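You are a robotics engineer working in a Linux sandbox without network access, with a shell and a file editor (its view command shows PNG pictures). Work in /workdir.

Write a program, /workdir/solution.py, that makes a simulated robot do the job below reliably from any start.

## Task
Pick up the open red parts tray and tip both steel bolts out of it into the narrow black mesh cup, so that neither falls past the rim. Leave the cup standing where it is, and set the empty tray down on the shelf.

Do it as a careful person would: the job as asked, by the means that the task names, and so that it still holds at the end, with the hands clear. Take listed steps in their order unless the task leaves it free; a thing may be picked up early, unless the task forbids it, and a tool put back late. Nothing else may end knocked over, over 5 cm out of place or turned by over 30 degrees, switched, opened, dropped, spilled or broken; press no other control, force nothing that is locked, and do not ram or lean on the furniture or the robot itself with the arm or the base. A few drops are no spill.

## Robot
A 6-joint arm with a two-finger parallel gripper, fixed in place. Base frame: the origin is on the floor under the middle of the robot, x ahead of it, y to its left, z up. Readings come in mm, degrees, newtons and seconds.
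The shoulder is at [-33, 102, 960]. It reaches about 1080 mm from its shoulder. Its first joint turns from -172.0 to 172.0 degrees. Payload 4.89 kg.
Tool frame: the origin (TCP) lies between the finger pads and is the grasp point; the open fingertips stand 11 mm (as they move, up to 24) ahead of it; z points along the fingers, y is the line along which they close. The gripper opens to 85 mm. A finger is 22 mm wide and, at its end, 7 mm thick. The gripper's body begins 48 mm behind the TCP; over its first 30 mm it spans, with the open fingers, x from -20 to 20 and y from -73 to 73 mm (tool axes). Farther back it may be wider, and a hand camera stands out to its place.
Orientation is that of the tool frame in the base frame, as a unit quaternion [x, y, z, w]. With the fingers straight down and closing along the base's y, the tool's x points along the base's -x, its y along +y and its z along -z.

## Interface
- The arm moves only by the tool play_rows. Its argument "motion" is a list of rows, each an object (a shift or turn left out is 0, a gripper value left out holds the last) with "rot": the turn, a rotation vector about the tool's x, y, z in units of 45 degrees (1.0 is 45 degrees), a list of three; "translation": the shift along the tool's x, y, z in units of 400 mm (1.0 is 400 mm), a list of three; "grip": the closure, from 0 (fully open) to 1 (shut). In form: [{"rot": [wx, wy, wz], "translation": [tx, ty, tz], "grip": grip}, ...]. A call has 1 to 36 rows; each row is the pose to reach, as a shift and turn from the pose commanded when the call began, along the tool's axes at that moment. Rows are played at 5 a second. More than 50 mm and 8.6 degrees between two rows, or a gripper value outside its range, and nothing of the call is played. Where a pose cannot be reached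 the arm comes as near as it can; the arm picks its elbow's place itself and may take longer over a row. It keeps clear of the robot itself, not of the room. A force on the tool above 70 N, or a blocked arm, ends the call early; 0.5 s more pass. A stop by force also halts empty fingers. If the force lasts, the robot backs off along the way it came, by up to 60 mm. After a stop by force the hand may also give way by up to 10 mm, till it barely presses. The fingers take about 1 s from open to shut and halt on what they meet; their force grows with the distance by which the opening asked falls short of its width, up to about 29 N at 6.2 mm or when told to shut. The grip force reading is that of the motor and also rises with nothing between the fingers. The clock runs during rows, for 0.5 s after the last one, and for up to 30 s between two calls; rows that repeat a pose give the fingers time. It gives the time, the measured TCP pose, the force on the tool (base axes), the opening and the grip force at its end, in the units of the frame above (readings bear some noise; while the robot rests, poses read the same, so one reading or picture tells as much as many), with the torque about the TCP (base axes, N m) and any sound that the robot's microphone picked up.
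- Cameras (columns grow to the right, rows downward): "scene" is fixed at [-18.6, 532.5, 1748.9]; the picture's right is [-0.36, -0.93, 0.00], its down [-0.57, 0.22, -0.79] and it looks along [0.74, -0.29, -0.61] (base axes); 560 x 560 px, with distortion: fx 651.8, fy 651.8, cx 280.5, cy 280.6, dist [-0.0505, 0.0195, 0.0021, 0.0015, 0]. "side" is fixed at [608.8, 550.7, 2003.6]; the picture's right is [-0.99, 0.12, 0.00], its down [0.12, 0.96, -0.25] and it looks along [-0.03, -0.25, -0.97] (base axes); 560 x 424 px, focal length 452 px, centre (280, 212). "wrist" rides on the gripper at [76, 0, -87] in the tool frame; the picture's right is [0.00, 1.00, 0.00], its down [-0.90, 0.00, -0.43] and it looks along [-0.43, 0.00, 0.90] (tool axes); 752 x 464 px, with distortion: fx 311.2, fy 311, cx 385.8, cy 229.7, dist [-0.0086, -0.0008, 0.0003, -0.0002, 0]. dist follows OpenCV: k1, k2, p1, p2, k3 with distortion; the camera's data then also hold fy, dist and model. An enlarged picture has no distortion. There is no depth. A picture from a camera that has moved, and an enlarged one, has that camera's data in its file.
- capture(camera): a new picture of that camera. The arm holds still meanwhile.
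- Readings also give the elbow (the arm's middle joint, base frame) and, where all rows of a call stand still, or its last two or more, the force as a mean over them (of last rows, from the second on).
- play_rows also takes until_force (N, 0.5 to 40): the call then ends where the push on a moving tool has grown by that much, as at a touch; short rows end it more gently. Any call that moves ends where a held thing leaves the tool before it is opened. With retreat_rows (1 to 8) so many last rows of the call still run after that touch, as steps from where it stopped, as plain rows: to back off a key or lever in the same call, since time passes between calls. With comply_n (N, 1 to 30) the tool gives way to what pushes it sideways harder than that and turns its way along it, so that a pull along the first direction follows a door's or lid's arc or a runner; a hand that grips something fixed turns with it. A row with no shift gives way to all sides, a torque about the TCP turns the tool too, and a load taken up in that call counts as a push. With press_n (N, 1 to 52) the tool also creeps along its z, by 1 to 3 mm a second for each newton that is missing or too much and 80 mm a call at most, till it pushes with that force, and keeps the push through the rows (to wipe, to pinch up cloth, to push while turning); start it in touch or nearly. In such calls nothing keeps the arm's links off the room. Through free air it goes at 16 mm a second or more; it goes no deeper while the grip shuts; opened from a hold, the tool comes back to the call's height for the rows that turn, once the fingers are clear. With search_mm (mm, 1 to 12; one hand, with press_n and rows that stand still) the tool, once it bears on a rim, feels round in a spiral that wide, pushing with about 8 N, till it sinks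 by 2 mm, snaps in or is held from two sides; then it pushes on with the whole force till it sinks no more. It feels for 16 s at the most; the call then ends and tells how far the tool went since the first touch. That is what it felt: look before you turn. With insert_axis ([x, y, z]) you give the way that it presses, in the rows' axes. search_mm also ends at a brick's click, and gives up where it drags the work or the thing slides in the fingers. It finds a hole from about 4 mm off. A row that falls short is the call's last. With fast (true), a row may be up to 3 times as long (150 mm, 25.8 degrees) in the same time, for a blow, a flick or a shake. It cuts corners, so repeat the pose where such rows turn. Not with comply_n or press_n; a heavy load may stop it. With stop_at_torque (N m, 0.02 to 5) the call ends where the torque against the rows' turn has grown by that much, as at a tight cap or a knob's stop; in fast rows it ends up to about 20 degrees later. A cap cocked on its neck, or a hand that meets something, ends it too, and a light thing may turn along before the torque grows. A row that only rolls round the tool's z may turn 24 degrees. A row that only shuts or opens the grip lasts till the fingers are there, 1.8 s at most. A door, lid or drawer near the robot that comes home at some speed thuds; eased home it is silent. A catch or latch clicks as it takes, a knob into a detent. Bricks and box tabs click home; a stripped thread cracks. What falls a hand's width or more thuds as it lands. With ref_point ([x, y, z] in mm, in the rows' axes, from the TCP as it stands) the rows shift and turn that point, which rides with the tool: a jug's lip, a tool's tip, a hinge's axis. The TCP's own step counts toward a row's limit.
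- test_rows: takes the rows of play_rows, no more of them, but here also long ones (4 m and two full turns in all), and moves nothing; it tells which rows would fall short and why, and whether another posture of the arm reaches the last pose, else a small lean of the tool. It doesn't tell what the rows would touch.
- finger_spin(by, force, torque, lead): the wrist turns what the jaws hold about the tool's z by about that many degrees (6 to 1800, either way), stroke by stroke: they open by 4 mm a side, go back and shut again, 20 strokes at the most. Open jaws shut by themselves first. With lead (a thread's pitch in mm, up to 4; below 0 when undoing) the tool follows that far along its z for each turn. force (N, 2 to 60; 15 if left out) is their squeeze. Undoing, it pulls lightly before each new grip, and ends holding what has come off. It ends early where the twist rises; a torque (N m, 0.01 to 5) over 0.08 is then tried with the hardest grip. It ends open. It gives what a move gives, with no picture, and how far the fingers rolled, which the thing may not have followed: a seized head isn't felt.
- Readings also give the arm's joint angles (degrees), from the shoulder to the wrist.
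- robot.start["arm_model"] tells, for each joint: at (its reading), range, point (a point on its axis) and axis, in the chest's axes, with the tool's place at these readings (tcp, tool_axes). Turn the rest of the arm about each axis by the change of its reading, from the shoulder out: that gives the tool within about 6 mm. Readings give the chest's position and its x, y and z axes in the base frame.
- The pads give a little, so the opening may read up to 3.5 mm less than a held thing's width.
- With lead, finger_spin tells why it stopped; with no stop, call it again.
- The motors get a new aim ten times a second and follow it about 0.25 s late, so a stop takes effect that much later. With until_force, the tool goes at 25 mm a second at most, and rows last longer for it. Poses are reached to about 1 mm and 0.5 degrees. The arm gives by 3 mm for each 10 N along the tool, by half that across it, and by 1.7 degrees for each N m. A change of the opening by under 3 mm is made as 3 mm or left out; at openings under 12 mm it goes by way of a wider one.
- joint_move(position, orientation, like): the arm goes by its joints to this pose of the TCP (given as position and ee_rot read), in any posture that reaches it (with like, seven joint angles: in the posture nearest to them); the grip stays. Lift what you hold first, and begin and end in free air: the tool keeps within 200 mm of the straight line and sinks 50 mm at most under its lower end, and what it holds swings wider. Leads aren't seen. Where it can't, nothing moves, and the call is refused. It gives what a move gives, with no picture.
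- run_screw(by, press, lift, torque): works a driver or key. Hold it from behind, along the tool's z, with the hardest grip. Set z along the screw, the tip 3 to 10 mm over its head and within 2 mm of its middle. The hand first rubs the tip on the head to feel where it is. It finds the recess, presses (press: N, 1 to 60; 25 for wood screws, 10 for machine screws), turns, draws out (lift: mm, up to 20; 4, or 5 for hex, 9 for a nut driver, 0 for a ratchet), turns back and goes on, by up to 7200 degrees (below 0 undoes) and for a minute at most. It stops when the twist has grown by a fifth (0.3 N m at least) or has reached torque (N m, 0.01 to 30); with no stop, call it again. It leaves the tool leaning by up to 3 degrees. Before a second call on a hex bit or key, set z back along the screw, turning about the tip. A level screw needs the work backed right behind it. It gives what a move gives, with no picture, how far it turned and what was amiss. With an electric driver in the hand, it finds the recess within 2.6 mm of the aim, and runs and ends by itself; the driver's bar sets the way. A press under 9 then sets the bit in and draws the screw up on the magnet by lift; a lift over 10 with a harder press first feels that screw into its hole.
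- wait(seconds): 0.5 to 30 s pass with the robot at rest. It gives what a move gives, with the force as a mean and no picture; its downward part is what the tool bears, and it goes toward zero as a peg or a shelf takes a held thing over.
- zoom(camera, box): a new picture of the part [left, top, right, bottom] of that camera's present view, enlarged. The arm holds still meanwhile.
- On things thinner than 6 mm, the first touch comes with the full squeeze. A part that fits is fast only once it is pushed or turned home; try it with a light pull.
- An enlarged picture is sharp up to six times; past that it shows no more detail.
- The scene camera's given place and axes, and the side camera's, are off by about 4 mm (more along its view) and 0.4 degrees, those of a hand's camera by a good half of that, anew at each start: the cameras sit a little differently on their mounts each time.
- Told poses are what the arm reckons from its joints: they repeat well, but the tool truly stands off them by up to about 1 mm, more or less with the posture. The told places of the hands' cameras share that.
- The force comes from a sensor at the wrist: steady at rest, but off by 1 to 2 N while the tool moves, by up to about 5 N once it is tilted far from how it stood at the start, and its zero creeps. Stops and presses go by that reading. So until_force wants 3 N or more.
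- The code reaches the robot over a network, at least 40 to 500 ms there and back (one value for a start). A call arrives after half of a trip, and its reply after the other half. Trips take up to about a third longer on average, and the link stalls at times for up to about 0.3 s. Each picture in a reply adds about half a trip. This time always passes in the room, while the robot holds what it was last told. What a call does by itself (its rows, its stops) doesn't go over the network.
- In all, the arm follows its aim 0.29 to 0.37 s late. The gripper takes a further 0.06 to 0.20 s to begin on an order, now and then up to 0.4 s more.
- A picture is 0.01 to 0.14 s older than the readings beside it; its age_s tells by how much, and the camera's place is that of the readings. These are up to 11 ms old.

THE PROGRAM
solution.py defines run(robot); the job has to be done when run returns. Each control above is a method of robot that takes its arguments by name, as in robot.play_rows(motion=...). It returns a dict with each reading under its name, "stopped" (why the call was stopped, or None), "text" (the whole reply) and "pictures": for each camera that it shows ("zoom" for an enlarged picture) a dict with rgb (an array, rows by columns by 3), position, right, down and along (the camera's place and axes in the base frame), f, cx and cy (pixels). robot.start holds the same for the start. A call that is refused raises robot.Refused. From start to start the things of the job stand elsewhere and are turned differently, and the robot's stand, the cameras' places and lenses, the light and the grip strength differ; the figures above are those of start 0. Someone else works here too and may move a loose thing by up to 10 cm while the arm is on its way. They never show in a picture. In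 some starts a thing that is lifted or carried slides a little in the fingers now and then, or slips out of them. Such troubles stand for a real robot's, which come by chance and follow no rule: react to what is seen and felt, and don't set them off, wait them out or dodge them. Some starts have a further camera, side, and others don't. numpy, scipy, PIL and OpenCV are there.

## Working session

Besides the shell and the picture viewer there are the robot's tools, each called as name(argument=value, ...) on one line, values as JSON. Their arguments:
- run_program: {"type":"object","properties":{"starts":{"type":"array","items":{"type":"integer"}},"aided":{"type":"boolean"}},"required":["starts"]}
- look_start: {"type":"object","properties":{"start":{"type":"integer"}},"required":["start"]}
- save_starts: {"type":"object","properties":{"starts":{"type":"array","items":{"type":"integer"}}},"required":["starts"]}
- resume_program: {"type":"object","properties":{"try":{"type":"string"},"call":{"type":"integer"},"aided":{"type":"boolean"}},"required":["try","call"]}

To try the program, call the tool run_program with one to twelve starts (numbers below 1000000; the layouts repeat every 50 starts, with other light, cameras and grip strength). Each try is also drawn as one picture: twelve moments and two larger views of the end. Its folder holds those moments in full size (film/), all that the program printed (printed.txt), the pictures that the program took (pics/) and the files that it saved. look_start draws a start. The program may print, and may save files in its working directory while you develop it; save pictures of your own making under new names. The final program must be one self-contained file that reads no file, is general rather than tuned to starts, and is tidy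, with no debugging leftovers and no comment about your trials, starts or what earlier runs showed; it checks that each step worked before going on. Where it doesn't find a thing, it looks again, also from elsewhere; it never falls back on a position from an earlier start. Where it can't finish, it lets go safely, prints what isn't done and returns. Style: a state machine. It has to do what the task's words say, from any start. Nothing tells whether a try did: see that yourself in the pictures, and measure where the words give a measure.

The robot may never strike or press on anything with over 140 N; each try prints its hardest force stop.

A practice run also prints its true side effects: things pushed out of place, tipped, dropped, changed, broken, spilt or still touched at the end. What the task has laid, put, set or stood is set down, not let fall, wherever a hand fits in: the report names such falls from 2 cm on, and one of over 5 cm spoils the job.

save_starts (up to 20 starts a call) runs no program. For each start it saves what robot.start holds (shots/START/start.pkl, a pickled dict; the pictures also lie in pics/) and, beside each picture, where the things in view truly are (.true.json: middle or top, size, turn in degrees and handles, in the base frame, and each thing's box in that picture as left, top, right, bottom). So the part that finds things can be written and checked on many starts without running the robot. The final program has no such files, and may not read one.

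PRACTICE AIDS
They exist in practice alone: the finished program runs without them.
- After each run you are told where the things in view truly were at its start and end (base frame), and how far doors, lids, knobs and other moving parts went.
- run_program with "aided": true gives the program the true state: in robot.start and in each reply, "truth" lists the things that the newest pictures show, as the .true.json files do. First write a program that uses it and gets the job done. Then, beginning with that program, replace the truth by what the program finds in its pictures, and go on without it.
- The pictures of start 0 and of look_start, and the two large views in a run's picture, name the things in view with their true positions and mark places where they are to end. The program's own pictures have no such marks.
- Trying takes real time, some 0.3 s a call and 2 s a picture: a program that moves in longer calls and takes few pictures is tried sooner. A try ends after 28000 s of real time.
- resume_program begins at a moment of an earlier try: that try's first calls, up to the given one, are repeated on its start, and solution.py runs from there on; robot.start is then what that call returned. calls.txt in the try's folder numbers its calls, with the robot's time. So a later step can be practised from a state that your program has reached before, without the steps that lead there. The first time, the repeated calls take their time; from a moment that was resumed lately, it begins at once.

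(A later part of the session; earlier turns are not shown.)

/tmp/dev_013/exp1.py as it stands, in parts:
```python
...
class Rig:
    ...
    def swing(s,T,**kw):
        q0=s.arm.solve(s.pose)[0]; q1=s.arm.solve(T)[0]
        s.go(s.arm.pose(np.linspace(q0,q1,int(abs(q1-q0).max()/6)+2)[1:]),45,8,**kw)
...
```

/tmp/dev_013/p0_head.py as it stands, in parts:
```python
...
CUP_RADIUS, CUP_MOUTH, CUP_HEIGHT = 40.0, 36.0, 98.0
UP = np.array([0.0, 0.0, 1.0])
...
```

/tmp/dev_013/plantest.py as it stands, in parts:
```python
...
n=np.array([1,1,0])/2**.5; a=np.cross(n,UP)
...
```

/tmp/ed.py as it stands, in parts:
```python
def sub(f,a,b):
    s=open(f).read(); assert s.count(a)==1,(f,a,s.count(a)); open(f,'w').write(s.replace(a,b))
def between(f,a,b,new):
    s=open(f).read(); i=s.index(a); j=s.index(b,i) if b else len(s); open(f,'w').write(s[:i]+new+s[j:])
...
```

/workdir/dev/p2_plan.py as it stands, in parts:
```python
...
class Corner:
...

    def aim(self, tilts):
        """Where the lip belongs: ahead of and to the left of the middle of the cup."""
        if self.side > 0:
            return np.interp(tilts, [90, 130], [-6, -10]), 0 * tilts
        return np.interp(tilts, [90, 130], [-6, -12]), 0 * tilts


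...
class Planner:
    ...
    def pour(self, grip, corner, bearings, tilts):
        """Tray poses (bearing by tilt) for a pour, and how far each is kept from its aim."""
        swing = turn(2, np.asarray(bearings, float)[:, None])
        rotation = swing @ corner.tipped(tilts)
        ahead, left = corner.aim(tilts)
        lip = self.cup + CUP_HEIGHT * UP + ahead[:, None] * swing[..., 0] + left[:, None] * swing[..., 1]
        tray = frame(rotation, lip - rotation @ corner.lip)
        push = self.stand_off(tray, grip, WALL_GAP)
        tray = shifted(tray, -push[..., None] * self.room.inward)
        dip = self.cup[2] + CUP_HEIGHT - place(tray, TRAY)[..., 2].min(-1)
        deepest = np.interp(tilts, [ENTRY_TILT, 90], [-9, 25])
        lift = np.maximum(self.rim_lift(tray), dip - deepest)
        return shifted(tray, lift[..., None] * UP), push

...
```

```bash
cd /workdir && cat dev/p3_see.py dev/p4_room.py
```

```text
# ---------------------------------------------------------------- seeing

CUP = np.concatenate([circle(CUP_RADIUS, 32) + z * UP for z in (0.5, CUP_HEIGHT - 0.5)])
TOLERANCE = {"red": 1.0, "dark": 2.2}
OPEN_SPAN = {"red": np.flatnonzero(TRAY[:, 1] == TRAY_KNEE), "dark": []}
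MOUNT_ERROR = {"wrist": np.array([2.5, 2.5, 4, 0.25, 0.25, 0.25]),
               "scene": np.array([4, 4, 8, 0.4, 0.4, 0.4]),
               "side": np.array([4, 4, 8, 0.4, 0.4, 0.4])}


class View:
    """A picture, with maps of where it is red, dark and not hidden, and its camera.

    mounts holds, for each camera, the estimate of how far it sits off its told pose.
    """

    def __init__(self, camera, picture, mounts):
        self.camera, self.mounts = camera, mounts
        self.told = frame(np.array([picture[k] for k in ("right", "down", "along")]).T,
                          picture["position"])
        self.focal = np.array([picture["f"], picture.get("fy", picture["f"])])
        self.centre = np.array([picture["cx"], picture["cy"]])
        self.lens = np.array(picture.get("dist", np.zeros(5)), float)
        self.rgb = cv2.GaussianBlur(picture["rgb"].astype(np.float32), (0, 0), 0.7) + 4
        red, green = self.rgb[..., 0], self.rgb[..., 1]
        self.red = np.clip(((red - green) / (red + green) - 0.17) / 0.2, 0, 1)
        self.dark = np.clip(np.log(np.percentile(red, 85) / red) / 1.3, 0, 1) * (1 - self.red)
        self.clear = np.ones_like(red)

    def pose(self, mount=None):
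        return self.told @ nudge(self.mounts[self.camera] if mount is None else mount)

    def project(self, points, mount=None):
        pose = self.pose(mount)
        local = (points - pose[:3, 3]) @ pose[:3, :3]
        x, y = np.moveaxis(np.clip(local[..., :2] / np.maximum(local[..., 2:], 1), -4, 4), -1, 0)
        k1, k2, p1, p2, k3 = self.lens
        r2 = np.minimum(x * x + y * y, 2.5)
        gain = 1 + r2 * (k1 + r2 * (k2 + r2 * k3))
        bent = np.stack([x * gain + 2 * p1 * x * y + p2 * (r2 + 2 * x * x),
                         y * gain + 2 * p2 * x * y + p1 * (r2 + 2 * y * y)], -1)
        return bent * self.focal + self.centre

    def on_plane(self, pixels, height):
        """Where the rays through these pixels meet a level plane."""
        flat = np.float64((pixels - self.centre) / self.focal).reshape(-1, 1, 2)
        flat = cv2.undistortPoints(flat, np.eye(3), self.lens)[:, 0]
        pose = self.pose()
        rays = np.c_[flat, np.ones(len(flat))] @ pose[:3, :3].T
        return pose[:3, 3] + rays * (height - pose[2, 3]) / np.minimum(rays[:, 2:], -0.05)

    def scale(self, points):
        """Pixels per mm at these points."""
        return self.focal[0] / np.maximum((points - self.told[:3, 3]) @ self.told[:3, 2], 30)

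    def outline(self, corners, grow):
        """A map of what a convex thing covers, grown by so many pixels."""
        covered = np.zeros_like(self.clear)
        hull = cv2.convexHull(self.project(corners).round().astype(np.int32))
        return cv2.polylines(cv2.fillConvexPoly(covered, hull, 1), [hull], True, 1, 2 * grow + 1)

    def hide(self, corners, grow):
        """Mark what lies behind a convex thing as not seen."""
        self.clear *= 1 - self.outline(corners, grow)


def sample(image, pixels):
    return ndimage.map_coordinates(image, [pixels[..., 1], pixels[..., 0]], order=1)


def outline_contrast(view, image, things, margin):
    """How much higher a map is just inside than just outside the outlines of convex things.

    Also gives the part of each outline that is in sight.
    """
    pixels = view.project(things)
    extreme = (pixels @ circle(1, 20)[:, :2].T).argmax(-2)
    hull = np.take_along_axis(pixels, extreme[..., None], -2)
    edge = np.roll(hull, -1, -2) - hull
    length = norm(edge)[..., None]
    out = edge[..., ::-1] * [1, -1] / np.maximum(length, 1e-6)
    out = (out * margin * view.scale(things.mean(-2))[..., None, None])[..., None, :]
    points = hull[..., None, :] + np.array([[0.25], [0.75]]) * edge[..., None, :]
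    weight = length * sample(view.clear, points + out)
    contrast = sample(image, points - out) - sample(image, points + out)
    seen = weight.sum((-1, -2))
    return (contrast * weight).sum((-1, -2)) / (seen + 1e-6), seen / (2 * length.sum((-1, -2)) + 1e-6)


def tray_score(view, trays):
    """How well trays at these poses explain a picture. Bright lettering speaks against one."""
    contrast, seen = outline_contrast(view, view.red, place(trays, TRAY), 5)
    grid = np.array(list(itertools.product(np.linspace(-40, 40, 9), np.linspace(-22, 22, 5), [42])))
    pale = np.clip(1 - view.red - 2.5 * view.dark, 0, 1) * view.clear
    lettering = sample(pale, view.project(place(trays, grid))).mean(-1)
    return (contrast - 2.5 * lettering) * np.minimum(seen / 0.7, 1)


def cup_score(view, cups):
    """How well cups at these places explain a picture: dark foot, dark rim, bright round them."""
    def darkness(points):
        pixels = view.project(cups[..., None, :] + points)
        weight = sample(view.clear, pixels)
        return (sample(view.dark, pixels) * weight).sum(-1) / (weight.sum(-1) + 1e-6)

    low, high = 4 * UP, (CUP_HEIGHT - 3) * UP
    foot = darkness(np.r_[circle(33, 16), circle(15, 6)] + low) - darkness(circle(48, 24) + low)
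    rim = darkness(circle(38, 24) + high) - darkness(circle(47, 24) + high)
    outline, seen = outline_contrast(view, view.dark, cups[..., None, :] + CUP[::2] * [1.04, 1.04, 1], 4)
    return (foot + rim + outline) / 2 * np.minimum(seen / 0.7, 1)


def blobs(view, image, height, radii, spacing, count):
    """Grid points of a level plane where a map is high within one radius and low at a wider one."""
    pixels = np.argwhere((image > 0.6) & (view.clear > 0))[:, ::-1]
    if not len(pixels):
        return np.zeros((0, 3))
    points = view.on_plane(pixels, height)
    points = points[(norm(points[:, :2]) < 1300) & (abs(points[:, 2] - height) < 1)]
    cells = np.unique((points[:, :2] / spacing).round() @ [1, 1j]) * spacing
    points = np.stack([cells.real, cells.imag, np.full(len(cells), height)], -1)
    inner, outer = (sample(image, view.project(points[:, None] + circle(radius, 10))).mean(-1)
                    for radius in radii)
    return points[np.argsort(outer - inner)[:count]]


def guess_cup(views, levels):
    """The likeliest place of the cup, sought in the last picture and rated in all, and its score."""
    cups = np.concatenate([blobs(views[-1], views[-1].dark, level + 4, (28, 55), 4, 600) - 4 * UP
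                           for level in levels])
    if not len(cups):
        return None, 0.0
    scores = np.mean([cup_score(view, cups) for view in views], 0)
    return cups[scores.argmax()], scores.max()


def guess_tray(views, level):
    """The likeliest pose of the tray, sought in the last picture and rated in all, and its score."""
    places = blobs(views[-1], views[-1].red, level + 30, (30, 85), 6, 300) - 30 * UP
    if not len(places):
        return None, 0.0
    trays = frame(turn(2, np.arange(0, 360, 10.0))[:, None], places).reshape(-1, 4, 4)
    trays = trays[np.argsort(-tray_score(views[-1], trays))[:1000]]
    scores = np.mean([tray_score(view, trays) for view in views], 0)
    return trays[scores.argmax()], scores.max()


@dataclass
class Edges:
    """Points of a thing's outline, each a blend of two corners, and where a picture has them."""
    ends: np.ndarray
    blend: np.ndarray
    pixels: np.ndarray
    normals: np.ndarray
    in_sight: int

    def errors(self, view, corners, mount=None):
        points = corners[self.ends[:, 0]] * (1 - self.blend) + corners[self.ends[:, 1]] * self.blend
        return ((view.project(points, mount) - self.pixels) * self.normals).sum(-1)


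def find_edges(view, look, corners, reach):
    """Seek the outline of the "red" or the "dark" thing within so many mm of where it is expected."""
    pixels, scale = view.project(corners), view.scale(corners.mean(0))
    hull = cv2.convexHull(np.float32(pixels), returnPoints=False)[:, 0]
    ends = np.stack([hull, np.roll(hull, -1)], 1)
    walked = np.r_[0, np.cumsum(norm(pixels[ends[:, 1]] - pixels[ends[:, 0]]))] / scale
    side, blend = np.divmod(np.interp(np.arange(0, walked[-1], 3), walked, np.arange(len(walked))), 1)
    ends, blend = ends[side.astype(int)], blend[:, None]
    base = view.project(corners[ends[:, 0]] * (1 - blend) + corners[ends[:, 1]] * blend)
    along = pixels[ends[:, 1]] - pixels[ends[:, 0]]
    normals = along[:, ::-1] * [1, -1] / np.maximum(norm(along), 1e-6)[:, None]
    half, width = int(2 * reach * scale) + 2, int(np.clip(3 * scale, 4, 10))
    offsets = np.arange(-half - width, half + width + 1) / 2
    line = base[:, None] + offsets[:, None] * normals[:, None]
    clear = ndimage.minimum_filter1d(sample(view.clear, line), 2 * width + 1)[:, width:-width] > 0.99
    clear[np.isin(ends, OPEN_SPAN[look]).all(-1)] = False
    kernel = np.r_[np.ones(width), 0, -np.ones(width)] / width
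    contrast = ndimage.correlate1d(sample(getattr(view, look), line), kernel)[:, width:-width] * clear
    best = (contrast * (1 - 0.3 * (offsets[width:-width] * 2 / half) ** 2)).argmax(-1)
    colours = np.stack([sample(view.rgb[..., k], line) for k in range(3)], -1)
    window = best[:, None] + np.arange(2 * width + 1)
    steepness = np.take_along_axis(norm(np.gradient(colours, axis=1)), window, 1) ** 3 + 1e-6
    found = (steepness * offsets[window]).sum(-1) / steepness.sum(-1)
    good = (contrast.max(-1) > 0.2) & clear[:, half]
    return Edges(ends[good], blend[good], (base + found[:, None] * normals)[good], normals[good],
                 clear[:, half].sum())


def fit_outlines(views, model, start, spread, reaches, calibrate=False):
    """Fit the values of a model, which gives the corners of the "red" and the "dark" thing.

    Gives the values and, for each thing and view, how many points of its outline agree with
    the picture and how many are in sight. To calibrate is to fit the cameras' mounts as well.
    """
    mounts, count = views[0].mounts, len(start)
    cameras = sorted({view.camera for view in views}) if calibrate else []
    prior = np.concatenate([start] + [np.zeros(6) for _ in cameras])
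    spread = np.concatenate([spread] + [MOUNT_ERROR[camera] for camera in cameras])
    values = np.concatenate([start] + [mounts[camera] for camera in cameras])

    def errors(values, edges):
        things, tried = model(values[:count]), dict(zip(cameras, values[count:].reshape(-1, 6)))
        return {look: [found.errors(view, things[look], tried.get(view.camera))
                       for view, found in zip(views, edges[look])] for look in things}

    def residuals(values, edges, noise):
        misses = np.concatenate([miss / size for look, misses in errors(values, edges).items()
                                 for miss, size in zip(misses, noise[look])])
        return np.r_[0.5 * np.sign(misses) * np.sqrt(np.log1p(misses ** 2)), (values - prior) / spread]

    for reach in reaches:
        things = model(values[:count])
        edges = {look: [find_edges(view, look, corners, reach) for view in views]
                 for look, corners in things.items()}
        scales = {look: np.array([view.scale(corners.mean(0)) for view in views])
                  for look, corners in things.items()}
        noise = {look: np.hypot(0.8, scale * max(0.8, reach / 4)) for look, scale in scales.items()}
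        values = least_squares(residuals, values, x_scale=spread, max_nfev=25, args=(edges, noise)).x
        mounts.update(zip(cameras, values[count:].reshape(-1, 6)))
    return values[:count], {
        look: np.array([[(abs(miss) < 1 + TOLERANCE[look] * scale).sum(), found.in_sight]
                        for scale, miss, found in zip(scales[look], misses, edges[look])])
        for look, misses in errors(values, edges).items()}


def agrees(counts, part=0.6):
    """Whether enough of an outline is in sight, and whether that lies where it is expected."""
    return (counts[..., 1] >= 20) & (counts[..., 0] >= part * counts[..., 1])


def track(view, look, model, spread, reach, part=0.6):
    """The small change that brings a model's outline onto a picture, or None if there is none.

    A wide search has to do clearly better than a narrow one.
    """
    fits = []
    for reaches, bonus in (((5, 3, 2), 1.1), ((reach, reach / 2, 5, 3, 2), 1.0)):
        change, counts = fit_outlines([view], lambda values: {look: model(values)},
                                      np.zeros(len(spread)), np.array(spread, float), reaches)
        if agrees(counts[look][0], part):
            fits.append((bonus * counts[look][0, 0], change))
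    return max(fits, key=lambda fit: fit[0])[1] if fits else None


def shelf_lines(views, things, angle):
    """A score, and the places of the shelf's front edge and the wall, if they face this way.

    The edge shows as a step up in brightness, the wall as a dark crease where the hue changes.
    """
    inward, sideways, _ = turn(2, angle).T
    depths = things @ inward
    places = np.arange(depths.min() - 330, depths.max() + 330, 2)
    middle = things.mean(0) - depths.mean() * inward
    points = middle + places[:, None, None] * inward + np.arange(-400, 401, 16)[:, None] * sideways
    edge = crease = 0
    for view in views:
        pixels = view.project(points)
        light, blue = (np.log(sample(view.rgb[..., k], pixels) + 1) for k in (0, 2))
        bare = sample(view.clear * (view.red + view.dark < 0.8), pixels) > 0.99

        def typical(values, usable):
            ordered = np.sort(np.where(usable, values, np.inf), 1)
            count = usable.sum(1)
            return np.where(count >= 16, ordered[np.arange(len(count)), count * 2 // 5], 0)

        def across(values, by):
            return np.roll(values, -by, 0) - np.roll(values, by, 0)

        edge += typical(across(light, 2), np.roll(bare, -2, 0))
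        dip = np.minimum(np.roll(light, 8, 0), np.roll(light, -8, 0)) - light
        crease += typical(dip + abs(across(light - blue, 2)), np.roll(bare, 8, 0) & np.roll(bare, -8, 0))
    edge[(places > depths.min() - 5) | (places < places[8])] = 0
    crease[(places < depths.max() + 32) | (places > places[-9])] = 0
    peaks = (edge == ndimage.maximum_filter1d(edge, 7)) & (edge >= min(0.06 * len(views), edge.max()))
    score = np.sqrt(np.minimum(edge.max(), 0.2 * len(views)) * crease.max()) / len(views)
    return score, angle, places[peaks][-1], places[crease.argmax()]


def find_shelf(views, things):
    """The shelf on which these things stand, without its clutter, or None."""
    middle = things.mean(0)
    facing = np.degrees(np.arctan2(middle[1], middle[0]))
    angle = max(shelf_lines(views[:1], things, facing + k) for k in np.arange(-80, 80, 1.5))[1]
    score, angle, front, wall = max(shelf_lines(views, things, angle + k) for k in np.arange(-3, 3.1, 0.3))
    return Room(middle[2], turn(2, angle)[:, 0], front, wall, middle) if score > 0.04 else None


def find_clutter(views, room, known):
    """The cells that look taken in every picture that shows them, apart from the known things."""
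    cells = room.cells()
    taken, free = np.zeros(room.shape), np.zeros(room.shape, bool)
    for view in views:
        _, green, blue = np.moveaxis(view.rgb, -1, 0)
        hue = (green - blue) / (green + blue)
        vivid = hue > np.percentile(hue[view.clear > 0], 80) + 0.15
        solid = np.uint8((view.red > 0.4) | (view.dark > 0.65) | vivid)
        solid = cv2.morphologyEx(solid, cv2.MORPH_CLOSE, np.ones((7, 7)))
        pixels = view.project(cells)
        seen, looks_solid = sample(view.clear, pixels) > 0.99, sample(np.float32(solid), pixels) > 0.5
        for corners in known:
            covers = sample(view.outline(corners, 2), pixels) > 0.5
            seen &= ~covers | (view.scale(cells) > view.scale(corners.mean(0)))
            looks_solid &= ~covers
        taken += seen & looks_solid
        free |= seen & ~looks_solid
    clutter = (taken >= 3) & ~free & (cells @ room.inward > room.front - 10)
    labels, _ = ndimage.label(clutter, np.ones((3, 3, 3)))
    return clutter & (np.bincount(labels.ravel())[labels] >= 25)


def box_round(view, corners):
    """The box for an enlarged picture of a thing."""
    pixels, size = view.project(corners), view.red.shape[::-1]
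    return [int(value) for value in np.clip([pixels.min(0) - 8, pixels.max(0) + 8], 0, size).ravel()]


def steel_in_tray(view, tray):
    """The area in mm2 over the tray's floor that is not red."""
    grid = np.array(list(itertools.product(np.arange(-50, 51), np.arange(-36, 37), [10])))
    return (sample(view.red, view.project(place(tray, grid))) < 0.5).sum()


def steel_in_cup(view, cup):
    """The area in mm2 over the cup's floor that is clearly lighter than the floor."""
    grid = np.array(list(itertools.product(np.arange(-33, 34), np.arange(-33, 34), [6])))
    light = sample(view.rgb[..., 0], view.project(cup + grid[norm(grid[:, :2]) < 33]))
    return (light > 1.35 * np.percentile(light, 35)).sum()
```

```bash
cd /workdir && cat dev/probe.py dev/offs.py dev/planrand.py /tmp/sum.py /tmp/ed.py; ls runs | tail -30
```

```text
import pickle
LAST=[None]; _fit=fit_outlines; _gc=guess_cup
def fit_outlines(*a):
    out=_fit(*a); LAST[0]=[c[0].tolist() for c in out[1].values()]; return out
def guess_cup(*a):
    out=_gc(*a); LAST[0]=(a[0][0].camera,round(float(out[1]),2)); return out
class Probe:
    def __init__(s,robot):
        s.robot=robot; s.start=robot.start; s.Refused=robot.Refused; s.shots=[('start','all',robot.start)]; s.rd=robot.start; s.tag=''; s.truth={}; s.lines=[]; s.note(robot.start)
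    def note(s,r):
        if 'position' in r: s.rd=r
        for t in r.get('truth',[]):
            if t['name'] in('pen pot','red parts tray') or 'bolt' in t['name']: s.truth[t['name']]=t
        if r.get('heard'): s.lines.append(f"heard {r['heard']} in {s.tag} {s.rd['t']}")
        if r.get('stopped'): s.lines.append(f"stopped in {s.tag} {s.rd['t']} {r['stopped'][:70]}")
        return r
    def play_rows(s,**k): return s.note(s.robot.play_rows(**k))
    def wait(s,**k): return s.note(s.robot.wait(**k))
    def capture(s,camera): r=s.note(s.robot.capture(camera=camera)); s.shots.append((s.tag,camera,{**s.rd,**r})); return r
    def zoom(s,camera,box): r=s.note(s.robot.zoom(camera=camera,box=box)); s.shots.append((s.tag,'zoom',{**s.rd,**r})); return r
def run(robot):
    np.set_printoptions(suppress=True,precision=1,linewidth=200)
    p=Probe(robot); job=Job(p)
    def wrapstate(name):
        f=getattr(job,name)
        def g():
            p.tag=name; out=f(); l=f"{name} t={p.rd['t']} w={p.rd['width']} ff={p.rd['finger_force']}"
            if job.cup is not None: l+=f" cup {job.cup}"
            if job.tray is not None: l+=f" tray {job.tray[:3,3]} {heading(job.tray):.1f}"
            if name=='survey' and job.room: l+=f" room {np.degrees(np.arctan2(*job.room.inward[1::-1])):.1f} {job.room.front:.0f} {job.room.wall:.0f} mount {job.hand.mounts['wrist']}"
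            if name=='plan' and job.chosen: c=job.chosen; q=f"plan {c.cost:.1f} {c.corner.end} {c.corner.side} b{c.bearing:.0f} at{c.grasp.tool[:2,3]} z{c.grasp.tool[:3,2]} cam{c.grasp.tool[2,0]:.1f}"; l+=' '+q; print(q)
            if p.truth and job.tray is not None:
                T=job.held_tray if job.holding else job.tray; t=p.truth['red parts tray']
                l+=f" | ERR tray {place(T,np.array([[0,0,26.2]]))[0]-t['centre']} cup {job.cup+49*UP-p.truth['pen pot']['centre']}"
            p.lines.append(l); return out
        setattr(job,name,g)
    for name in ('refit_tray','refit_cup','refit_grip','cup_in_place'):
        def w(f,name):
            def g(v):
                out=f(v); p.lines.append(f'   {name} {v.camera} {out} {LAST[0]}'+(f' {difference(job.chosen.grasp.tool,job.grip)}' if name=='refit_grip' else f' {job.cup}' if name=='refit_cup' else '')) if name!='cup_in_place' or not out else 0; return out
            return g
        setattr(job,name,w(getattr(job,name),name))
    for st in State:
        if st is not State.DONE: wrapstate(st.name.lower())
    try: job.run()
    finally:
        open('log.txt','w').write('\n'.join(p.lines)+'\n'); pickle.dump(p.shots,open('shots.pkl','wb'))

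OFF=np.zeros(2); _aim=Corner.aim; _pour=Job.pour; _hin=Job.hindrance
def aim(self,tilts):
    a,l=_aim(self,tilts); return a+OFF[0],l+OFF[1]*self.end*self.side
Corner.aim=aim
def pour(self):
    OFF[:]=CH[np.random.default_rng().integers(len(CH))]
    Job.hindrance=lambda s:(_hin(s),None)[1]
    c0=np.array(self.hand.robot.truth['pen pot']['centre']); _pour(self); t=self.hand.robot.truth; c=np.array(t['pen pot']['centre'])
    ok=[int(norm(np.array(b['centre'])[:2]-c[:2])<36 and b['centre'][2]<1016) for k,b in t.items() if 'bolt' in k]
    l=f"OFF {OFF} side {self.chosen.corner.side} {'B' if abs(self.chosen.grasp.tool[0,3])<50 else 'E'} wall {self.room.to_wall(self.cup):.0f} in {ok} cup moved {((c-c0)@turn(2,self.chosen.bearing))[:2]*[1,self.chosen.corner.end*self.chosen.corner.side]}"; print(l); self.hand.robot.lines.append(l)
    return State.DONE
Job.pour=pour
CH=[(-22,0),(-11,17),(-11,-17)]
import sys
src=open('/workdir/dev/plantest.py').read().split("if __name__")[0]; exec(src)
def layouts(seed,N):
    rng=np.random.default_rng(seed); rooms={}
    while N:
        key=(rng.choice([-50,0,50]),rng.choice([0,50,100]))
        riv=np.array([602,607,0])+key[0]*a+key[1]*n
        if key not in rooms: rooms[key]=truth_room(riv)
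        room=rooms[key]; o=(riv@a)*a+room.front*n+918*UP
        ta,ts,yaw=rng.uniform(70,290),rng.uniform(50,210),rng.uniform(-180,180); ca,cs=rng.uniform(200,560),min(rng.uniform(45,235),220)
        tray=frame(turn(2,yaw),o+ta*a+ts*n); cup=o+ca*a+cs*n; pts=place(tray,TRAY_POINTS)
        if norm(cup[:2])>1015 or norm(tray[:2,3])>980 or norm(cup-tray[:3,3])<130 or ca<ta+80 or to_cup(pts,cup).min()<15: continue
        if room.to_wall(pts).min()<2 or room.to_wall(pts).max()>260 or room.to_clutter(pts).min()<4 or room.to_clutter(cup[None]+10*UP)[0]<45: continue
        N-=1; yield (key,round(ta),round(ts),round(wrap(yaw+45)),round(ca),round(cs)),room,tray,cup
if __name__=='__main__':
  cs=[];kinds={}
  for d,room,tray,cup in layouts(int(sys.argv[1]),int(sys.argv[2])):
    t0=time.time(); p=Planner(arm,room,cup).plan(tray); cs.append(p.cost if p else 100)
    if p: k=('B' if abs(p.grasp.tool[0,3])<50 else 'E',p.corner.side,'dn' if p.grasp.blindness>2 else ''); kinds[k]=kinds.get(k,0)+1
    if not p or p.cost>5: print([int(x) for x in d[0]],d[1:],desc(p),round(time.time()-t0,1))
  print(np.percentile(cs,[25,50,75,90]).round(1),np.mean(np.array(cs)>=100),kinds)
import sys,re,glob
for f in sorted(glob.glob(f'/workdir/runs/{sys.argv[1]}*/log.txt')):
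    o=f.split('/')[-2][9:]+': '
    for l in open(f):
        w=l.split()
        if w[0]=='refit_grip':
            d=[float(x) for x in re.findall(r'-?\d+\.\d*',l[l.rindex('['):])]; o+=f"g{'' if w[2]=='True' else '!'}({(d[0]**2+d[2]**2)**.5:.0f},{d[4]:.0f}) "
        elif w[0]=='refit_cup':
            c=[float(x) for x in re.findall(r'-?\d+\.\d*',l[l.rindex('['):])]; m=((c[0]-p[0])**2+(c[1]-p[1])**2)**.5; p=c
            o+=(w[1][:2].upper() if w[2]=='True' else w[1][:2])+(f'{m:.0f}' if m>.5 else '')+' '
        elif w[0]=='cup_in_place': o+='MOVED '
        elif w[0]=='heard': o+='*'
        elif w[0]=='stopped': o+='' if 'set_down' in l and 'force' in l else 'STOP '
        elif w[0]=='refit_tray': o+='' if w[2]=='True' else 'tray! '
        else:
            m=re.search(r'cup \[([^]]*)\]',l)
            if m: p=[float(x) for x in m.group(1).split()]
            o+={'approach':'| ','aim':'| ','pour':'| ','survey':'S ','overview':'O ','release':'| '}.get(w[0],'')
    print(o)
def sub(f,a,b):
    s=open(f).read(); assert s.count(a)==1,(f,a,s.count(a)); open(f,'w').write(s.replace(a,b))
def between(f,a,b,new):
    s=open(f).read(); i=s.index(a); j=s.index(b,i) if b else len(s); open(f,'w').write(s[:i]+new+s[j:])
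J='/workdir/dev/p5_job.py'; P='/workdir/dev/p2_plan.py'; SEE='/workdir/dev/p3_see.py'; R='/workdir/dev/p4_room.py'; A='/workdir/dev/p1_arm.py'; H='/workdir/dev/p0_head.py'
015_start63
015_start64
015_start66
015_start67
015_start68
015_start69
016_start101
016_start102
016_start103
016_start104
016_start105
016_start109
016_start110
016_start111
016_start113
016_start115
016_start117
016_start119
017_start151
017_start152
017_start153
017_start154
017_start155
017_start159
017_start160
017_start161
017_start163
017_start165
017_start167
017_start169
```

```bash
cd /workdir && cat > /tmp/e1.py <<'EOF'
exec(open('/tmp/ed.py').read())
between(P,'\n    def aim(self, tilts):','\n\n@dataclass\nclass Grasp','')
sub(P,'''        ahead, left = corner.aim(tilts)
        lip = self.cup + CUP_HEIGHT * UP + ahead[:, None] * swing[..., 0] + left[:, None] * swing[..., 1]
''','''        short_of_middle = np.interp(tilts, [90, 130], [15, 20])[:, None]
        lip = self.cup + CUP_HEIGHT * UP - short_of_middle * swing[..., 0]
''')
EOF
python3 /tmp/e1.py && sed -n 15,45p dev/p2_plan.py && ./build.sh probe && cat dev/plantest.py | head -20 && (time python3 dev/planrand.py 1 100)
```

```text
    [(a + b) / 2 for a in TRAY for b in TRAY if (abs(a - b) < 3).sum() >= 2]).round(), axis=0)


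@dataclass
class Corner:
    """A corner of the tray: end is the sign of its x, side that of its y."""
    end: int
    side: int

    @property
    def lip(self):
        height = TRAY_HEIGHT if self.side > 0 else TRAY_FRONT_HEIGHT
        return np.array([self.end * TRAY_HALF_LENGTH, self.side * TRAY_HALF_WIDTH, height])

    @property
    def bearing(self):
        """The direction, in the tray's frame, in which the bolts run."""
        slant = 45.0 if self.side > 0 else 50.0
        return self.side * (slant if self.end > 0 else 180 - slant)

    def tipped(self, tilts):
        """The tray's rotations when it pours from this corner along the base's x."""
        return turn(1, tilts) @ turn(2, -self.bearing)


@dataclass
class Grasp:
    """The tool's pose in the tray's frame, and the corners that it leaves free to pour from."""
    tool: np.ndarray
    corners: list

import sys, pickle, time, json
exec(''.join(open(f'/workdir/dev/{n}.py').read() for n in ('p0_head','p1_arm','p2_plan','truthroom')))
st=pickle.load(open('/workdir/shots/0/start.pkl','rb')); arm=Arm(st)
T=frame(Rotation.from_quat(st['ee_rot']).as_matrix(),st['position']); q=arm.solve(T)[0]
0 and print(q, st['joint angles'], np.round(difference(T,arm.pose(q)),3), arm.upper,arm.fore,arm.offset,arm.wrist,arm.hand)
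rng=np.random.default_rng(0); qq=rng.uniform([-90,-20,10,-60,20,-170],[90,60,120,260,160,170],(50,6)); 0 and print(abs(arm.solve(arm.pose(qq))[0]-qq).max(1).round(2))
n=np.array([1,1,0])/2**.5; a=np.cross(n,UP)
def desc(p):
    if p is None: return 'NONE'
    g=p.grasp.tool; return f'cost {p.cost:.2f} grip {g[:2,3].round()} lean {np.degrees(np.arccos(-g[2,2])):.0f} cam {'up' if g[2,0]>0.01 else 'dn' if g[2,0]<-0.01 else '--'} corner {p.corner.end,p.corner.side} bearing {wrap(p.bearing-225):.0f} '
if __name__=='__main__':
  riv={0:(50,50),1:(0,0),2:(0,0),4:(50,50),5:(-50,0),6:(50,50),8:(50,100),12:(0,100),16:(0,100),18:(0,0),19:(50,50),11:(0,0)}
  for i,(da,ds) in riv.items():
    th={t['name']:t for t in json.load(open(f'/workdir/shots/{i}/pics/000_scene.true.json'))['things']}
    room=truth_room(np.array([602,607,0])+da*a+ds*n)
    t=th['red parts tray']; tray=frame(turn(2,t['yaw']),[*t['centre'][:2],918]); cup=np.array([*th['pen pot']['centre'][:2],918.])
    t0=time.time(); p=Planner(arm,room,cup).plan(wall_grasps(),tray)
    print(i,desc(p),f'cup-wall {room.to_wall(cup):.0f}',round(time.time()-t0,1))
[-50, 100] (214, 197, -7, 350, 115) NONE 0.0
[-50, 0] (163, 98, -38, 285, 220) cost 24.51 grip [ 0. 41.] lean 50 cam up corner (-1, -1) bearing -5  0.8
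[50, 50] (244, 189, -26, 535, 101) cost 8.50 grip [56.  8.] lean 40 cam dn corner (-1, 1) bearing -95  0.2
[0.3 0.8 1.4 1.9] 0.01 {('B', -1, ''): 24, ('E', -1, ''): 42, ('E', 1, ''): 32, ('E', 1, 'dn'): 1}
real	1m29.010s
user	1m28.629s
sys	0m0.228s
```

run_program(starts=[200,201,202,203,204,205,206,207,208,209,210,211])

```text
start 200: the program ran to its end; ended at 116 s after 54 calls; force stops 0; side effects: none; picture: runs/018_start200/film.png
truly, at the start (base frame, mm): red parts tray middle [664.0, 403.0, 944.0], turned -120.0 degrees; pen pot middle [889.0, 398.0, 967.0], turned -33.0 degrees; medium hex bolt middle [665.0, 402.0, 929.0], turned -123.0 degrees; short hex bolt middle [643.0, 376.0, 929.0], turned 54.0 degrees
truly, at the end (base frame, mm): red parts tray middle [664.0, 403.0, 944.0], turned -120.0 degrees; pen pot middle [886.0, 396.0, 967.0], turned -34.0 degrees; medium hex bolt middle [874.0, 394.0, 929.0], turned 29.0 degrees; short hex bolt middle [896.0, 409.0, 929.0], turned -99.0 degrees; rivet set box middle [673.0, 607.0, 1018.0], turned -45.0 degrees; short hammer middle [529.0, 518.0, 935.0], turned -45.0 degrees; bit case snap lid middle [565.0, 615.0, 969.0], turned to -0.0 degrees (shut 0.0, open 100.0); red bit case middle [566.0, 617.0, 941.0], turned -45.0 degrees; hand wheel middle [629.0, 219.0, 835.0], turned to 0.0 degrees (shut 0.0, open 360.0); long measuring tape middle [424.0, 644.0, 950.0], turned 35.0 degrees
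truly, parts that move: bit case snap lid turns from 0 (shut) to 100 (open) degrees: -0 at the start, -0 to -0 on the way, -0 at the end; hand wheel turns from 0 (shut) to 360 (open) degrees: 0 at the start, 0 to 0 on the way, 0 at the end
plan 5.9 -1 -1 b220 at[56.2  2. ] z[-0.  -0.8 -0.6] cam0.8
Done: the bolts lie in the standing cup and the tray stands empty on the shelf.

start 201: the program ran to its end; ended at 143 s after 52 calls; force stops 0; side effects: none; picture: runs/018_start201/film.png
truly, at the start (base frame, mm): red parts tray middle [714.0, 323.0, 944.0], turned 51.0 degrees; pen pot middle [771.0, 204.0, 967.0], turned 6.0 degrees; medium hex bolt middle [713.0, 324.0, 929.0], turned 48.0 degrees; short hex bolt middle [739.0, 345.0, 929.0], turned -135.0 degrees
truly, at the end (base frame, mm): red parts tray middle [714.0, 323.0, 944.0], turned 51.0 degrees; pen pot middle [772.0, 203.0, 967.0], turned 7.0 degrees; medium hex bolt middle [780.0, 202.0, 929.0], turned -95.0 degrees; short hex bolt middle [783.0, 210.0, 936.0], turned 27.0 degrees; hand wheel middle [559.0, 219.0, 835.0], turned to 0.0 degrees (shut 0.0, open 360.0); rivet set box middle [602.0, 607.0, 1018.0], turned -45.0 degrees
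truly, parts that move: bit case snap lid turns from 0 (shut) to 100 (open) degrees: -0 at the start, -0 to -0 on the way, -0 at the end; hand wheel turns from 0 (shut) to 360 (open) degrees: 0 at the start, 0 to 0 on the way, 0 at the end
plan 0.4 1 -1 b270 at[-56.2   6. ] z[-0.  -0.5 -0.9] cam0.5
Done: the bolts lie in the standing cup and the tray stands empty on the shelf.

start 202: the program ran to its end; ended at 97 s after 54 calls; force stops 0; side effects: none; picture: runs/018_start202/film.png
truly, at the start (base frame, mm): red parts tray middle [628.0, 369.0, 944.0], turned 7.0 degrees; pen pot middle [827.0, 183.0, 967.0], turned 137.0 degrees; medium hex bolt middle [628.0, 371.0, 929.0], turned 4.0 degrees; short hex bolt middle [661.0, 368.0, 929.0], turned -180.0 degrees
truly, at the end (base frame, mm): red parts tray middle [628.0, 370.0, 944.0], turned 7.0 degrees; pen pot middle [827.0, 187.0, 967.0], turned 135.0 degrees; medium hex bolt middle [809.0, 178.0, 949.0], turned 19.0 degrees; short hex bolt middle [847.0, 190.0, 929.0], turned 11.0 degrees; rivet set box middle [602.0, 607.0, 1018.0], turned -45.0 degrees; short hammer middle [458.0, 518.0, 935.0], turned -45.0 degrees; hand wheel middle [559.0, 219.0, 835.0], turned to 0.0 degrees (shut 0.0, open 360.0); bit case snap lid middle [494.0, 615.0, 969.0], turned to -0.0 degrees (shut 0.0, open 100.0); red bit case middle [496.0, 617.0, 941.0], turned -45.0 degrees
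truly, parts that move: bit case snap lid turns from 0 (shut) to 100 (open) degrees: -0 at the start, -0 to -0 on the way, -0 at the end; hand wheel turns from 0 (shut) to 360 (open) degrees: 0 at the start, 0 to 0 on the way, 0 at the end
plan 0.0 -1 1 b140 at[56.2  7. ] z[ 0.   0.8 -0.6] cam0.8
Done: the bolts lie in the standing cup and the tray stands empty on the shelf.

start 203: the program ran to its end; ended at 113 s after 54 calls; force stops 0; side effects: none; picture: runs/018_start203/film.png
truly, at the start (base frame, mm): red parts tray middle [679.0, 444.0, 944.0], turned 161.0 degrees; pen pot middle [737.0, 294.0, 967.0], turned 110.0 degrees; medium hex bolt middle [678.0, 443.0, 929.0], turned 158.0 degrees; short hex bolt middle [649.0, 460.0, 929.0], turned -25.0 degrees
truly, at the end (base frame, mm): red parts tray middle [678.0, 444.0, 944.0], turned 161.0 degrees; pen pot middle [735.0, 287.0, 967.0], turned 111.0 degrees; medium hex bolt middle [740.0, 299.0, 929.0], turned 50.0 degrees; short hex bolt middle [740.0, 274.0, 929.0], turned -104.0 degrees; rivet set box middle [637.0, 642.0, 1018.0], turned -45.0 degrees; short hammer middle [494.0, 553.0, 935.0], turned -45.0 degrees; bit case snap lid middle [530.0, 650.0, 969.0], turned to -0.0 degrees (shut 0.0, open 100.0); red bit case middle [531.0, 652.0, 941.0], turned -45.0 degrees; hand wheel middle [594.0, 255.0, 835.0], turned to 0.0 degrees (shut 0.0, open 360.0)
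truly, parts that move: bit case snap lid turns from 0 (shut) to 100 (open) degrees: -0 at the start, -0 to -0 on the way, -0 at the end; hand wheel turns from 0 (shut) to 360 (open) degrees: 0 at the start, 0 to 0 on the way, 0 at the end
plan 0.9 -1 -1 b200 at[56.2  2. ] z[-0.  -0.8 -0.6] cam0.8
Done: the bolts lie in the standing cup and the tray stands empty on the shelf.

start 204: the program ran to its end; ended at 109 s after 53 calls; force stops 0; side effects: none; picture: runs/018_start204/film.png
truly, at the start (base frame, mm): red parts tray middle [660.0, 402.0, 944.0], turned -86.0 degrees; pen pot middle [968.0, 154.0, 967.0], turned 48.0 degrees; medium hex bolt middle [662.0, 402.0, 929.0], turned -89.0 degrees; short hex bolt middle [657.0, 368.0, 929.0], turned 87.0 degrees
truly, at the end (base frame, mm): red parts tray middle [661.0, 402.0, 944.0], turned -86.0 degrees; pen pot middle [962.0, 159.0, 967.0], turned 52.0 degrees; medium hex bolt middle [964.0, 150.0, 937.0], turned -67.0 degrees; short hex bolt middle [971.0, 160.0, 929.0], turned -38.0 degrees; rivet set box middle [673.0, 607.0, 1018.0], turned -45.0 degrees; short hammer middle [529.0, 518.0, 935.0], turned -45.0 degrees; bit case snap lid middle [565.0, 615.0, 969.0], turned to -0.0 degrees (shut 0.0, open 100.0); red bit case middle [566.0, 617.0, 941.0], turned -45.0 degrees; hand wheel middle [629.0, 219.0, 835.0], turned to 0.0 degrees (shut 0.0, open 360.0); long measuring tape middle [424.0, 644.0, 950.0], turned 35.0 degrees
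truly, parts that move: bit case snap lid turns from 0 (shut) to 100 (open) degrees: -0 at the start, -0 to -0 on the way, -0 at the end; hand wheel turns from 0 (shut) to 360 (open) degrees: 0 at the start, 0 to 0 on the way, 0 at the end
plan 0.3 -1 -1 b120 at[ 0.  41.1] z[-0.8  0.  -0.6] cam0.8
Done: the bolts lie in the standing cup and the tray stands empty on the shelf.

start 205: the program ran to its end; ended at 129 s after 54 calls; force stops 0; side effects: none; picture: runs/018_start205/film.png
truly, at the start (base frame, mm): red parts tray middle [565.0, 491.0, 944.0], turned -136.0 degrees; pen pot middle [660.0, 342.0, 967.0], turned -167.0 degrees; medium hex bolt middle [566.0, 490.0, 929.0], turned -139.0 degrees; short hex bolt middle [538.0, 472.0, 929.0], turned 37.0 degrees
truly, at the end (base frame, mm): red parts tray middle [566.0, 491.0, 944.0], turned -137.0 degrees; pen pot middle [660.0, 340.0, 967.0], turned -170.0 degrees; medium hex bolt middle [664.0, 351.0, 929.0], turned -66.0 degrees; short hex bolt middle [668.0, 336.0, 945.0], turned 144.0 degrees; rivet set box middle [566.0, 643.0, 1018.0], turned -45.0 degrees; short hammer middle [423.0, 553.0, 935.0], turned -45.0 degrees; bit case snap lid middle [459.0, 650.0, 969.0], turned to -0.0 degrees (shut 0.0, open 100.0); red bit case middle [460.0, 652.0, 941.0], turned -45.0 degrees; hand wheel middle [523.0, 255.0, 835.0], turned to 0.0 degrees (shut 0.0, open 360.0); long measuring tape middle [318.0, 679.0, 950.0], turned 35.0 degrees
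truly, parts that move: bit case snap lid turns from 0 (shut) to 100 (open) degrees: -0 at the start, -0 to -0 on the way, -0 at the end; hand wheel turns from 0 (shut) to 360 (open) degrees: 0 at the start, 0 to 0 on the way, 0 at the end
plan 0.2 -1 1 b300 at[56.2 10.5] z[ 0.   0.3 -1. ] cam0.3
Done: the bolts lie in the standing cup and the tray stands empty on the shelf.

start 206: the program ran to its end; ended at 106 s after 55 calls; force stops 0; side effects: none; picture: runs/018_start206/film.png
truly, at the start (base frame, mm): red parts tray middle [660.0, 413.0, 944.0], turned 178.0 degrees; pen pot middle [969.0, 295.0, 967.0], turned -85.0 degrees; medium hex bolt middle [659.0, 411.0, 929.0], turned 175.0 degrees; short hex bolt middle [627.0, 419.0, 929.0], turned -8.0 degrees
truly, at the end (base frame, mm): red parts tray middle [660.0, 413.0, 944.0], turned 178.0 degrees; pen pot middle [966.0, 287.0, 967.0], turned -86.0 degrees; medium hex bolt middle [976.0, 291.0, 929.0], turned -102.0 degrees; short hex bolt middle [954.0, 284.0, 929.0], turned -145.0 degrees; rivet set box middle [673.0, 607.0, 1018.0], turned -45.0 degrees; short hammer middle [529.0, 518.0, 935.0], turned -45.0 degrees; bit case snap lid middle [565.0, 615.0, 969.0], turned to -0.0 degrees (shut 0.0, open 100.0); red bit case middle [566.0, 617.0, 941.0], turned -45.0 degrees; hand wheel middle [629.0, 219.0, 835.0], turned to 0.0 degrees (shut 0.0, open 360.0); long measuring tape middle [424.0, 644.0, 950.0], turned 35.0 degrees
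truly, parts that move: hand wheel turns from 0 (shut) to 360 (open) degrees: 0 at the start, 0 to 0 on the way, 0 at the end; bit case snap lid turns from 0 (shut) to 100 (open) degrees: -0 at the start, -0 to -0 on the way, -0 at the end
plan 1.8 -1 -1 b220 at[56.2  2. ] z[-0.  -0.8 -0.6] cam0.8
Done: the bolts lie in the standing cup and the tray stands empty on the shelf.

start 207: the program ran to its end; ended at 94 s after 50 calls; force stops 0; side effects: none; picture: runs/018_start207/film.png
truly, at the start (base frame, mm): red parts tray middle [700.0, 417.0, 944.0], turned -134.0 degrees; pen pot middle [834.0, 320.0, 967.0], turned -148.0 degrees; medium hex bolt middle [701.0, 416.0, 929.0], turned -137.0 degrees; short hex bolt middle [673.0, 397.0, 929.0], turned 39.0 degrees
truly, at the end (base frame, mm): red parts tray middle [700.0, 417.0, 944.0], turned -134.0 degrees; pen pot middle [832.0, 325.0, 967.0], turned -145.0 degrees; medium hex bolt middle [830.0, 329.0, 929.0], turned -23.0 degrees; short hex bolt middle [848.0, 317.0, 929.0], turned 173.0 degrees; rivet set box middle [637.0, 642.0, 1018.0], turned -45.0 degrees; hand wheel middle [594.0, 255.0, 835.0], turned to 0.0 degrees (shut 0.0, open 360.0); short hammer middle [494.0, 553.0, 935.0], turned -45.0 degrees; bit case snap lid middle [530.0, 650.0, 969.0], turned to -0.0 degrees (shut 0.0, open 100.0); red bit case middle [531.0, 652.0, 941.0], turned -45.0 degrees
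truly, parts that move: bit case snap lid turns from 0 (shut) to 100 (open) degrees: -0 at the start, -0 to -0 on the way, -0 at the end; hand wheel turns from 0 (shut) to 360 (open) degrees: 0 at the start, 0 to 0 on the way, 0 at the end
plan 0.2 -1 -1 b120 at[ 0.  41.1] z[-0.8  0.  -0.6] cam0.8
Done: the bolts lie in the standing cup and the tray stands empty on the shelf.

start 208: the program ran to its end; ended at 110 s after 50 calls; force stops 0; side effects: none; picture: runs/018_start208/film.png
truly, at the start (base frame, mm): red parts tray middle [778.0, 434.0, 944.0], turned -37.0 degrees; pen pot middle [938.0, 304.0, 967.0], turned -176.0 degrees; medium hex bolt middle [779.0, 436.0, 929.0], turned -40.0 degrees; short hex bolt middle [801.0, 410.0, 929.0], turned 137.0 degrees
truly, at the end (base frame, mm): red parts tray middle [778.0, 434.0, 944.0], turned -36.0 degrees; pen pot middle [940.0, 306.0, 967.0], turned -177.0 degrees; medium hex bolt middle [953.0, 301.0, 936.0], turned 140.0 degrees; short hex bolt middle [949.0, 317.0, 930.0], turned -137.0 degrees; rivet set box middle [708.0, 643.0, 1018.0], turned -45.0 degrees; bit case snap lid middle [600.0, 650.0, 969.0], turned to -0.0 degrees (shut 0.0, open 100.0); short hammer middle [564.0, 553.0, 935.0], turned -45.0 degrees; hand wheel middle [665.0, 255.0, 835.0], turned to 0.0 degrees (shut 0.0, open 360.0); red bit case middle [602.0, 652.0, 941.0], turned -45.0 degrees
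truly, parts that move: hand wheel turns from 0 (shut) to 360 (open) degrees: 0 at the start, 0 to 0 on the way, 0 at the end; bit case snap lid turns from 0 (shut) to 100 (open) degrees: -0 at the start, -0 to -0 on the way, -0 at the end
plan 1.7 -1 1 b140 at[56.2  8. ] z[ 0.   0.6 -0.8] cam0.6
Done: the bolts lie in the standing cup and the tray stands empty on the shelf.

start 209: the program ran to its end; ended at 102 s after 53 calls; force stops 0; side effects: none; picture: runs/018_start209/film.png
truly, at the start (base frame, mm): red parts tray middle [665.0, 361.0, 944.0], turned -114.0 degrees; pen pot middle [853.0, 133.0, 967.0], turned 55.0 degrees; medium hex bolt middle [667.0, 361.0, 929.0], turned -116.0 degrees; short hex bolt middle [647.0, 333.0, 929.0], turned 60.0 degrees
truly, at the end (base frame, mm): red parts tray middle [664.0, 363.0, 944.0], turned -113.0 degrees; pen pot middle [851.0, 133.0, 967.0], turned 57.0 degrees; medium hex bolt middle [840.0, 129.0, 929.0], turned 60.0 degrees; short hex bolt middle [867.0, 149.0, 945.0], turned -80.0 degrees; rivet set box middle [602.0, 607.0, 1018.0], turned -45.0 degrees; hand wheel middle [559.0, 219.0, 835.0], turned to 0.0 degrees (shut 0.0, open 360.0); short hammer middle [458.0, 517.0, 935.0], turned -45.0 degrees; bit case snap lid middle [494.0, 615.0, 969.0], turned to -0.0 degrees (shut 0.0, open 100.0); red bit case middle [496.0, 616.0, 941.0], turned -45.0 degrees
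truly, parts that move: bit case snap lid turns from 0 (shut) to 100 (open) degrees: -0 at the start, -0 to -0 on the way, -0 at the end; hand wheel turns from 0 (shut) to 360 (open) degrees: 0 at the start, 0 to 0 on the way, 0 at the end
plan 0.2 -1 -1 b110 at[ 0.  41.1] z[-0.8  0.  -0.6] cam0.8
Done: the bolts lie in the standing cup and the tray stands empty on the shelf.

start 210: the program ran to its end; ended at 105 s after 53 calls; force stops 0; side effects: none; picture: runs/018_start210/film.png
truly, at the start (base frame, mm): red parts tray middle [626.0, 427.0, 944.0], turned -173.0 degrees; pen pot middle [790.0, 242.0, 967.0], turned -15.0 degrees; medium hex bolt middle [626.0, 425.0, 929.0], turned -176.0 degrees; short hex bolt middle [592.0, 428.0, 929.0], turned 0.0 degrees
truly, at the end (base frame, mm): red parts tray middle [625.0, 427.0, 944.0], turned -173.0 degrees; pen pot middle [788.0, 243.0, 967.0], turned -13.0 degrees; medium hex bolt middle [792.0, 241.0, 929.0], turned -109.0 degrees; short hex bolt middle [770.0, 262.0, 945.0], turned 41.0 degrees; rivet set box middle [566.0, 643.0, 1018.0], turned -45.0 degrees; short hammer middle [423.0, 553.0, 935.0], turned -45.0 degrees; bit case snap lid middle [459.0, 650.0, 969.0], turned to -0.0 degrees (shut 0.0, open 100.0); hand wheel middle [523.0, 255.0, 835.0], turned to 0.0 degrees (shut 0.0, open 360.0); red bit case middle [460.0, 652.0, 941.0], turned -45.0 degrees
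truly, parts that move: bit case snap lid turns from 0 (shut) to 100 (open) degrees: -0 at the start, -0 to -0 on the way, -0 at the end; hand wheel turns from 0 (shut) to 360 (open) degrees: 0 at the start, 0 to 0 on the way, 0 at the end
plan 0.0 1 -1 b140 at[-56.2   2. ] z[-0.  -0.8 -0.6] cam0.8
Done: the bolts lie in the standing cup and the tray stands empty on the shelf.

start 211: the program ran to its end; ended at 95 s after 52 calls; force stops 0; side effects: none; picture: runs/018_start211/film.png
truly, at the start (base frame, mm): red parts tray middle [695.0, 404.0, 944.0], turned -99.0 degrees; pen pot middle [905.0, 289.0, 967.0], turned 152.0 degrees; medium hex bolt middle [696.0, 404.0, 929.0], turned -102.0 degrees; short hex bolt middle [685.0, 372.0, 929.0], turned 75.0 degrees
truly, at the end (base frame, mm): red parts tray middle [695.0, 405.0, 944.0], turned -99.0 degrees; pen pot middle [904.0, 287.0, 967.0], turned 154.0 degrees; medium hex bolt middle [908.0, 282.0, 938.0], turned -126.0 degrees; short hex bolt middle [918.0, 280.0, 929.0], turned -79.0 degrees; rivet set box middle [602.0, 607.0, 1018.0], turned -45.0 degrees; bit case snap lid middle [494.0, 615.0, 969.0], turned to -0.0 degrees (shut 0.0, open 100.0); short hammer middle [458.0, 518.0, 935.0], turned -45.0 degrees; hand wheel middle [559.0, 219.0, 835.0], turned to 0.0 degrees (shut 0.0, open 360.0); red bit case middle [496.0, 617.0, 941.0], turned -45.0 degrees
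truly, parts that move: bit case snap lid turns from 0 (shut) to 100 (open) degrees: -0 at the start, -0 to -0 on the way, -0 at the end; hand wheel turns from 0 (shut) to 360 (open) degrees: 0 at the start, 0 to 0 on the way, 0 at the end
plan 0.8 -1 -1 b140 at[ 0.  41.1] z[-0.8  0.  -0.6] cam0.8
Done: the bolts lie in the standing cup and the tray stands empty on the shelf.
```

```bash
cd /workdir && python3 /tmp/sum.py 018; grep -h heard runs/018*/log.txt | sort | cut -c1-150 | head -30
```

```text
200: O S wr SC | g(1,0) wr SC g(1,-1) wr SC | g(1,-0) WR g(1,-1) WR g(2,-0) WR g(2,-0) WR | g(1,0) wr SC3 | WR 
201: O S WR | g(1,-0) WR3 g(3,-0) WR | g(3,-1) WR g(2,-1) WR *g(3,-0) WR g(3,-1) WR3 | g(2,0) WR7 | WR 
202: O S wr SC | g(2,0) wr sc SI g(1,0) WR | g(1,0) WR g(1,-0) WR g(1,-0) WR g(1,-0) WR | g(1,0) wr SC3 | WR 
203: O S wr SC | g(1,-0) wr SC g(1,-3) WR | g(2,-3) WR g(1,-3) WR g(2,-3) WR g(2,-3) WR6 | g(3,-5) wr SC5 | WR 
204: O S wr SC | g(2,0) wr SC g(3,0) WR | g(3,-0) WR g(3,-0) WR g(3,-0) WR g(3,-0) WR | g(2,0) wr SC6 | WR 
205: O S WR5 | g(0,-0) wr sc SI g(1,-0) WR | g(1,0) WR g(2,0) WR g(3,0) WR g(3,0) WR4 *| g(1,-0) WR4 | WR 
206: O S wr SC | g(1,-0) wr SC g(2,-0) wr SC | g(2,-1) WR g(2,-1) WR g(2,-1) WR g(2,-0) WR3 | g(1,-0) wr SC8 | WR 
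207: O S WR | g(2,0) WR g(3,0) WR | g(3,0) WR g(3,0) WR g(3,0) WR g(3,0) WR4 | g(3,-0) WR | WR 
208: O S WR3 | g(0,0) WR g(1,0) WR | g(1,0) WR g(1,-0) WR g(1,-0) WR g(1,0) WR4 | g(0,0) WR | WR4 
209: O S wr SC | g(1,0) wr SC g(1,-0) WR | g(1,-1) WR g(1,-1) WR g(2,-0) WR *g(1,-0) WR | g(1,-0) wr SC | WR 
210: O S wr SC | g(1,0) wr SC g(0,0) WR | g(1,-0) WR g(1,0) WR3 *g(1,0) WR4 g(2,-0) WR | g(0,0) wr SC | WR3 
211: O S wr SC | g(2,-0) wr SC g(2,-0) WR | g(1,-1) WR g(1,-0) WR g(2,-0) WR g(1,-0) WR | g(2,-0) WR | WR 
heard thud in pour 71.6
heard thud in pour 71.9
heard thud in pour 89.4
heard thud in pour 91.1
```

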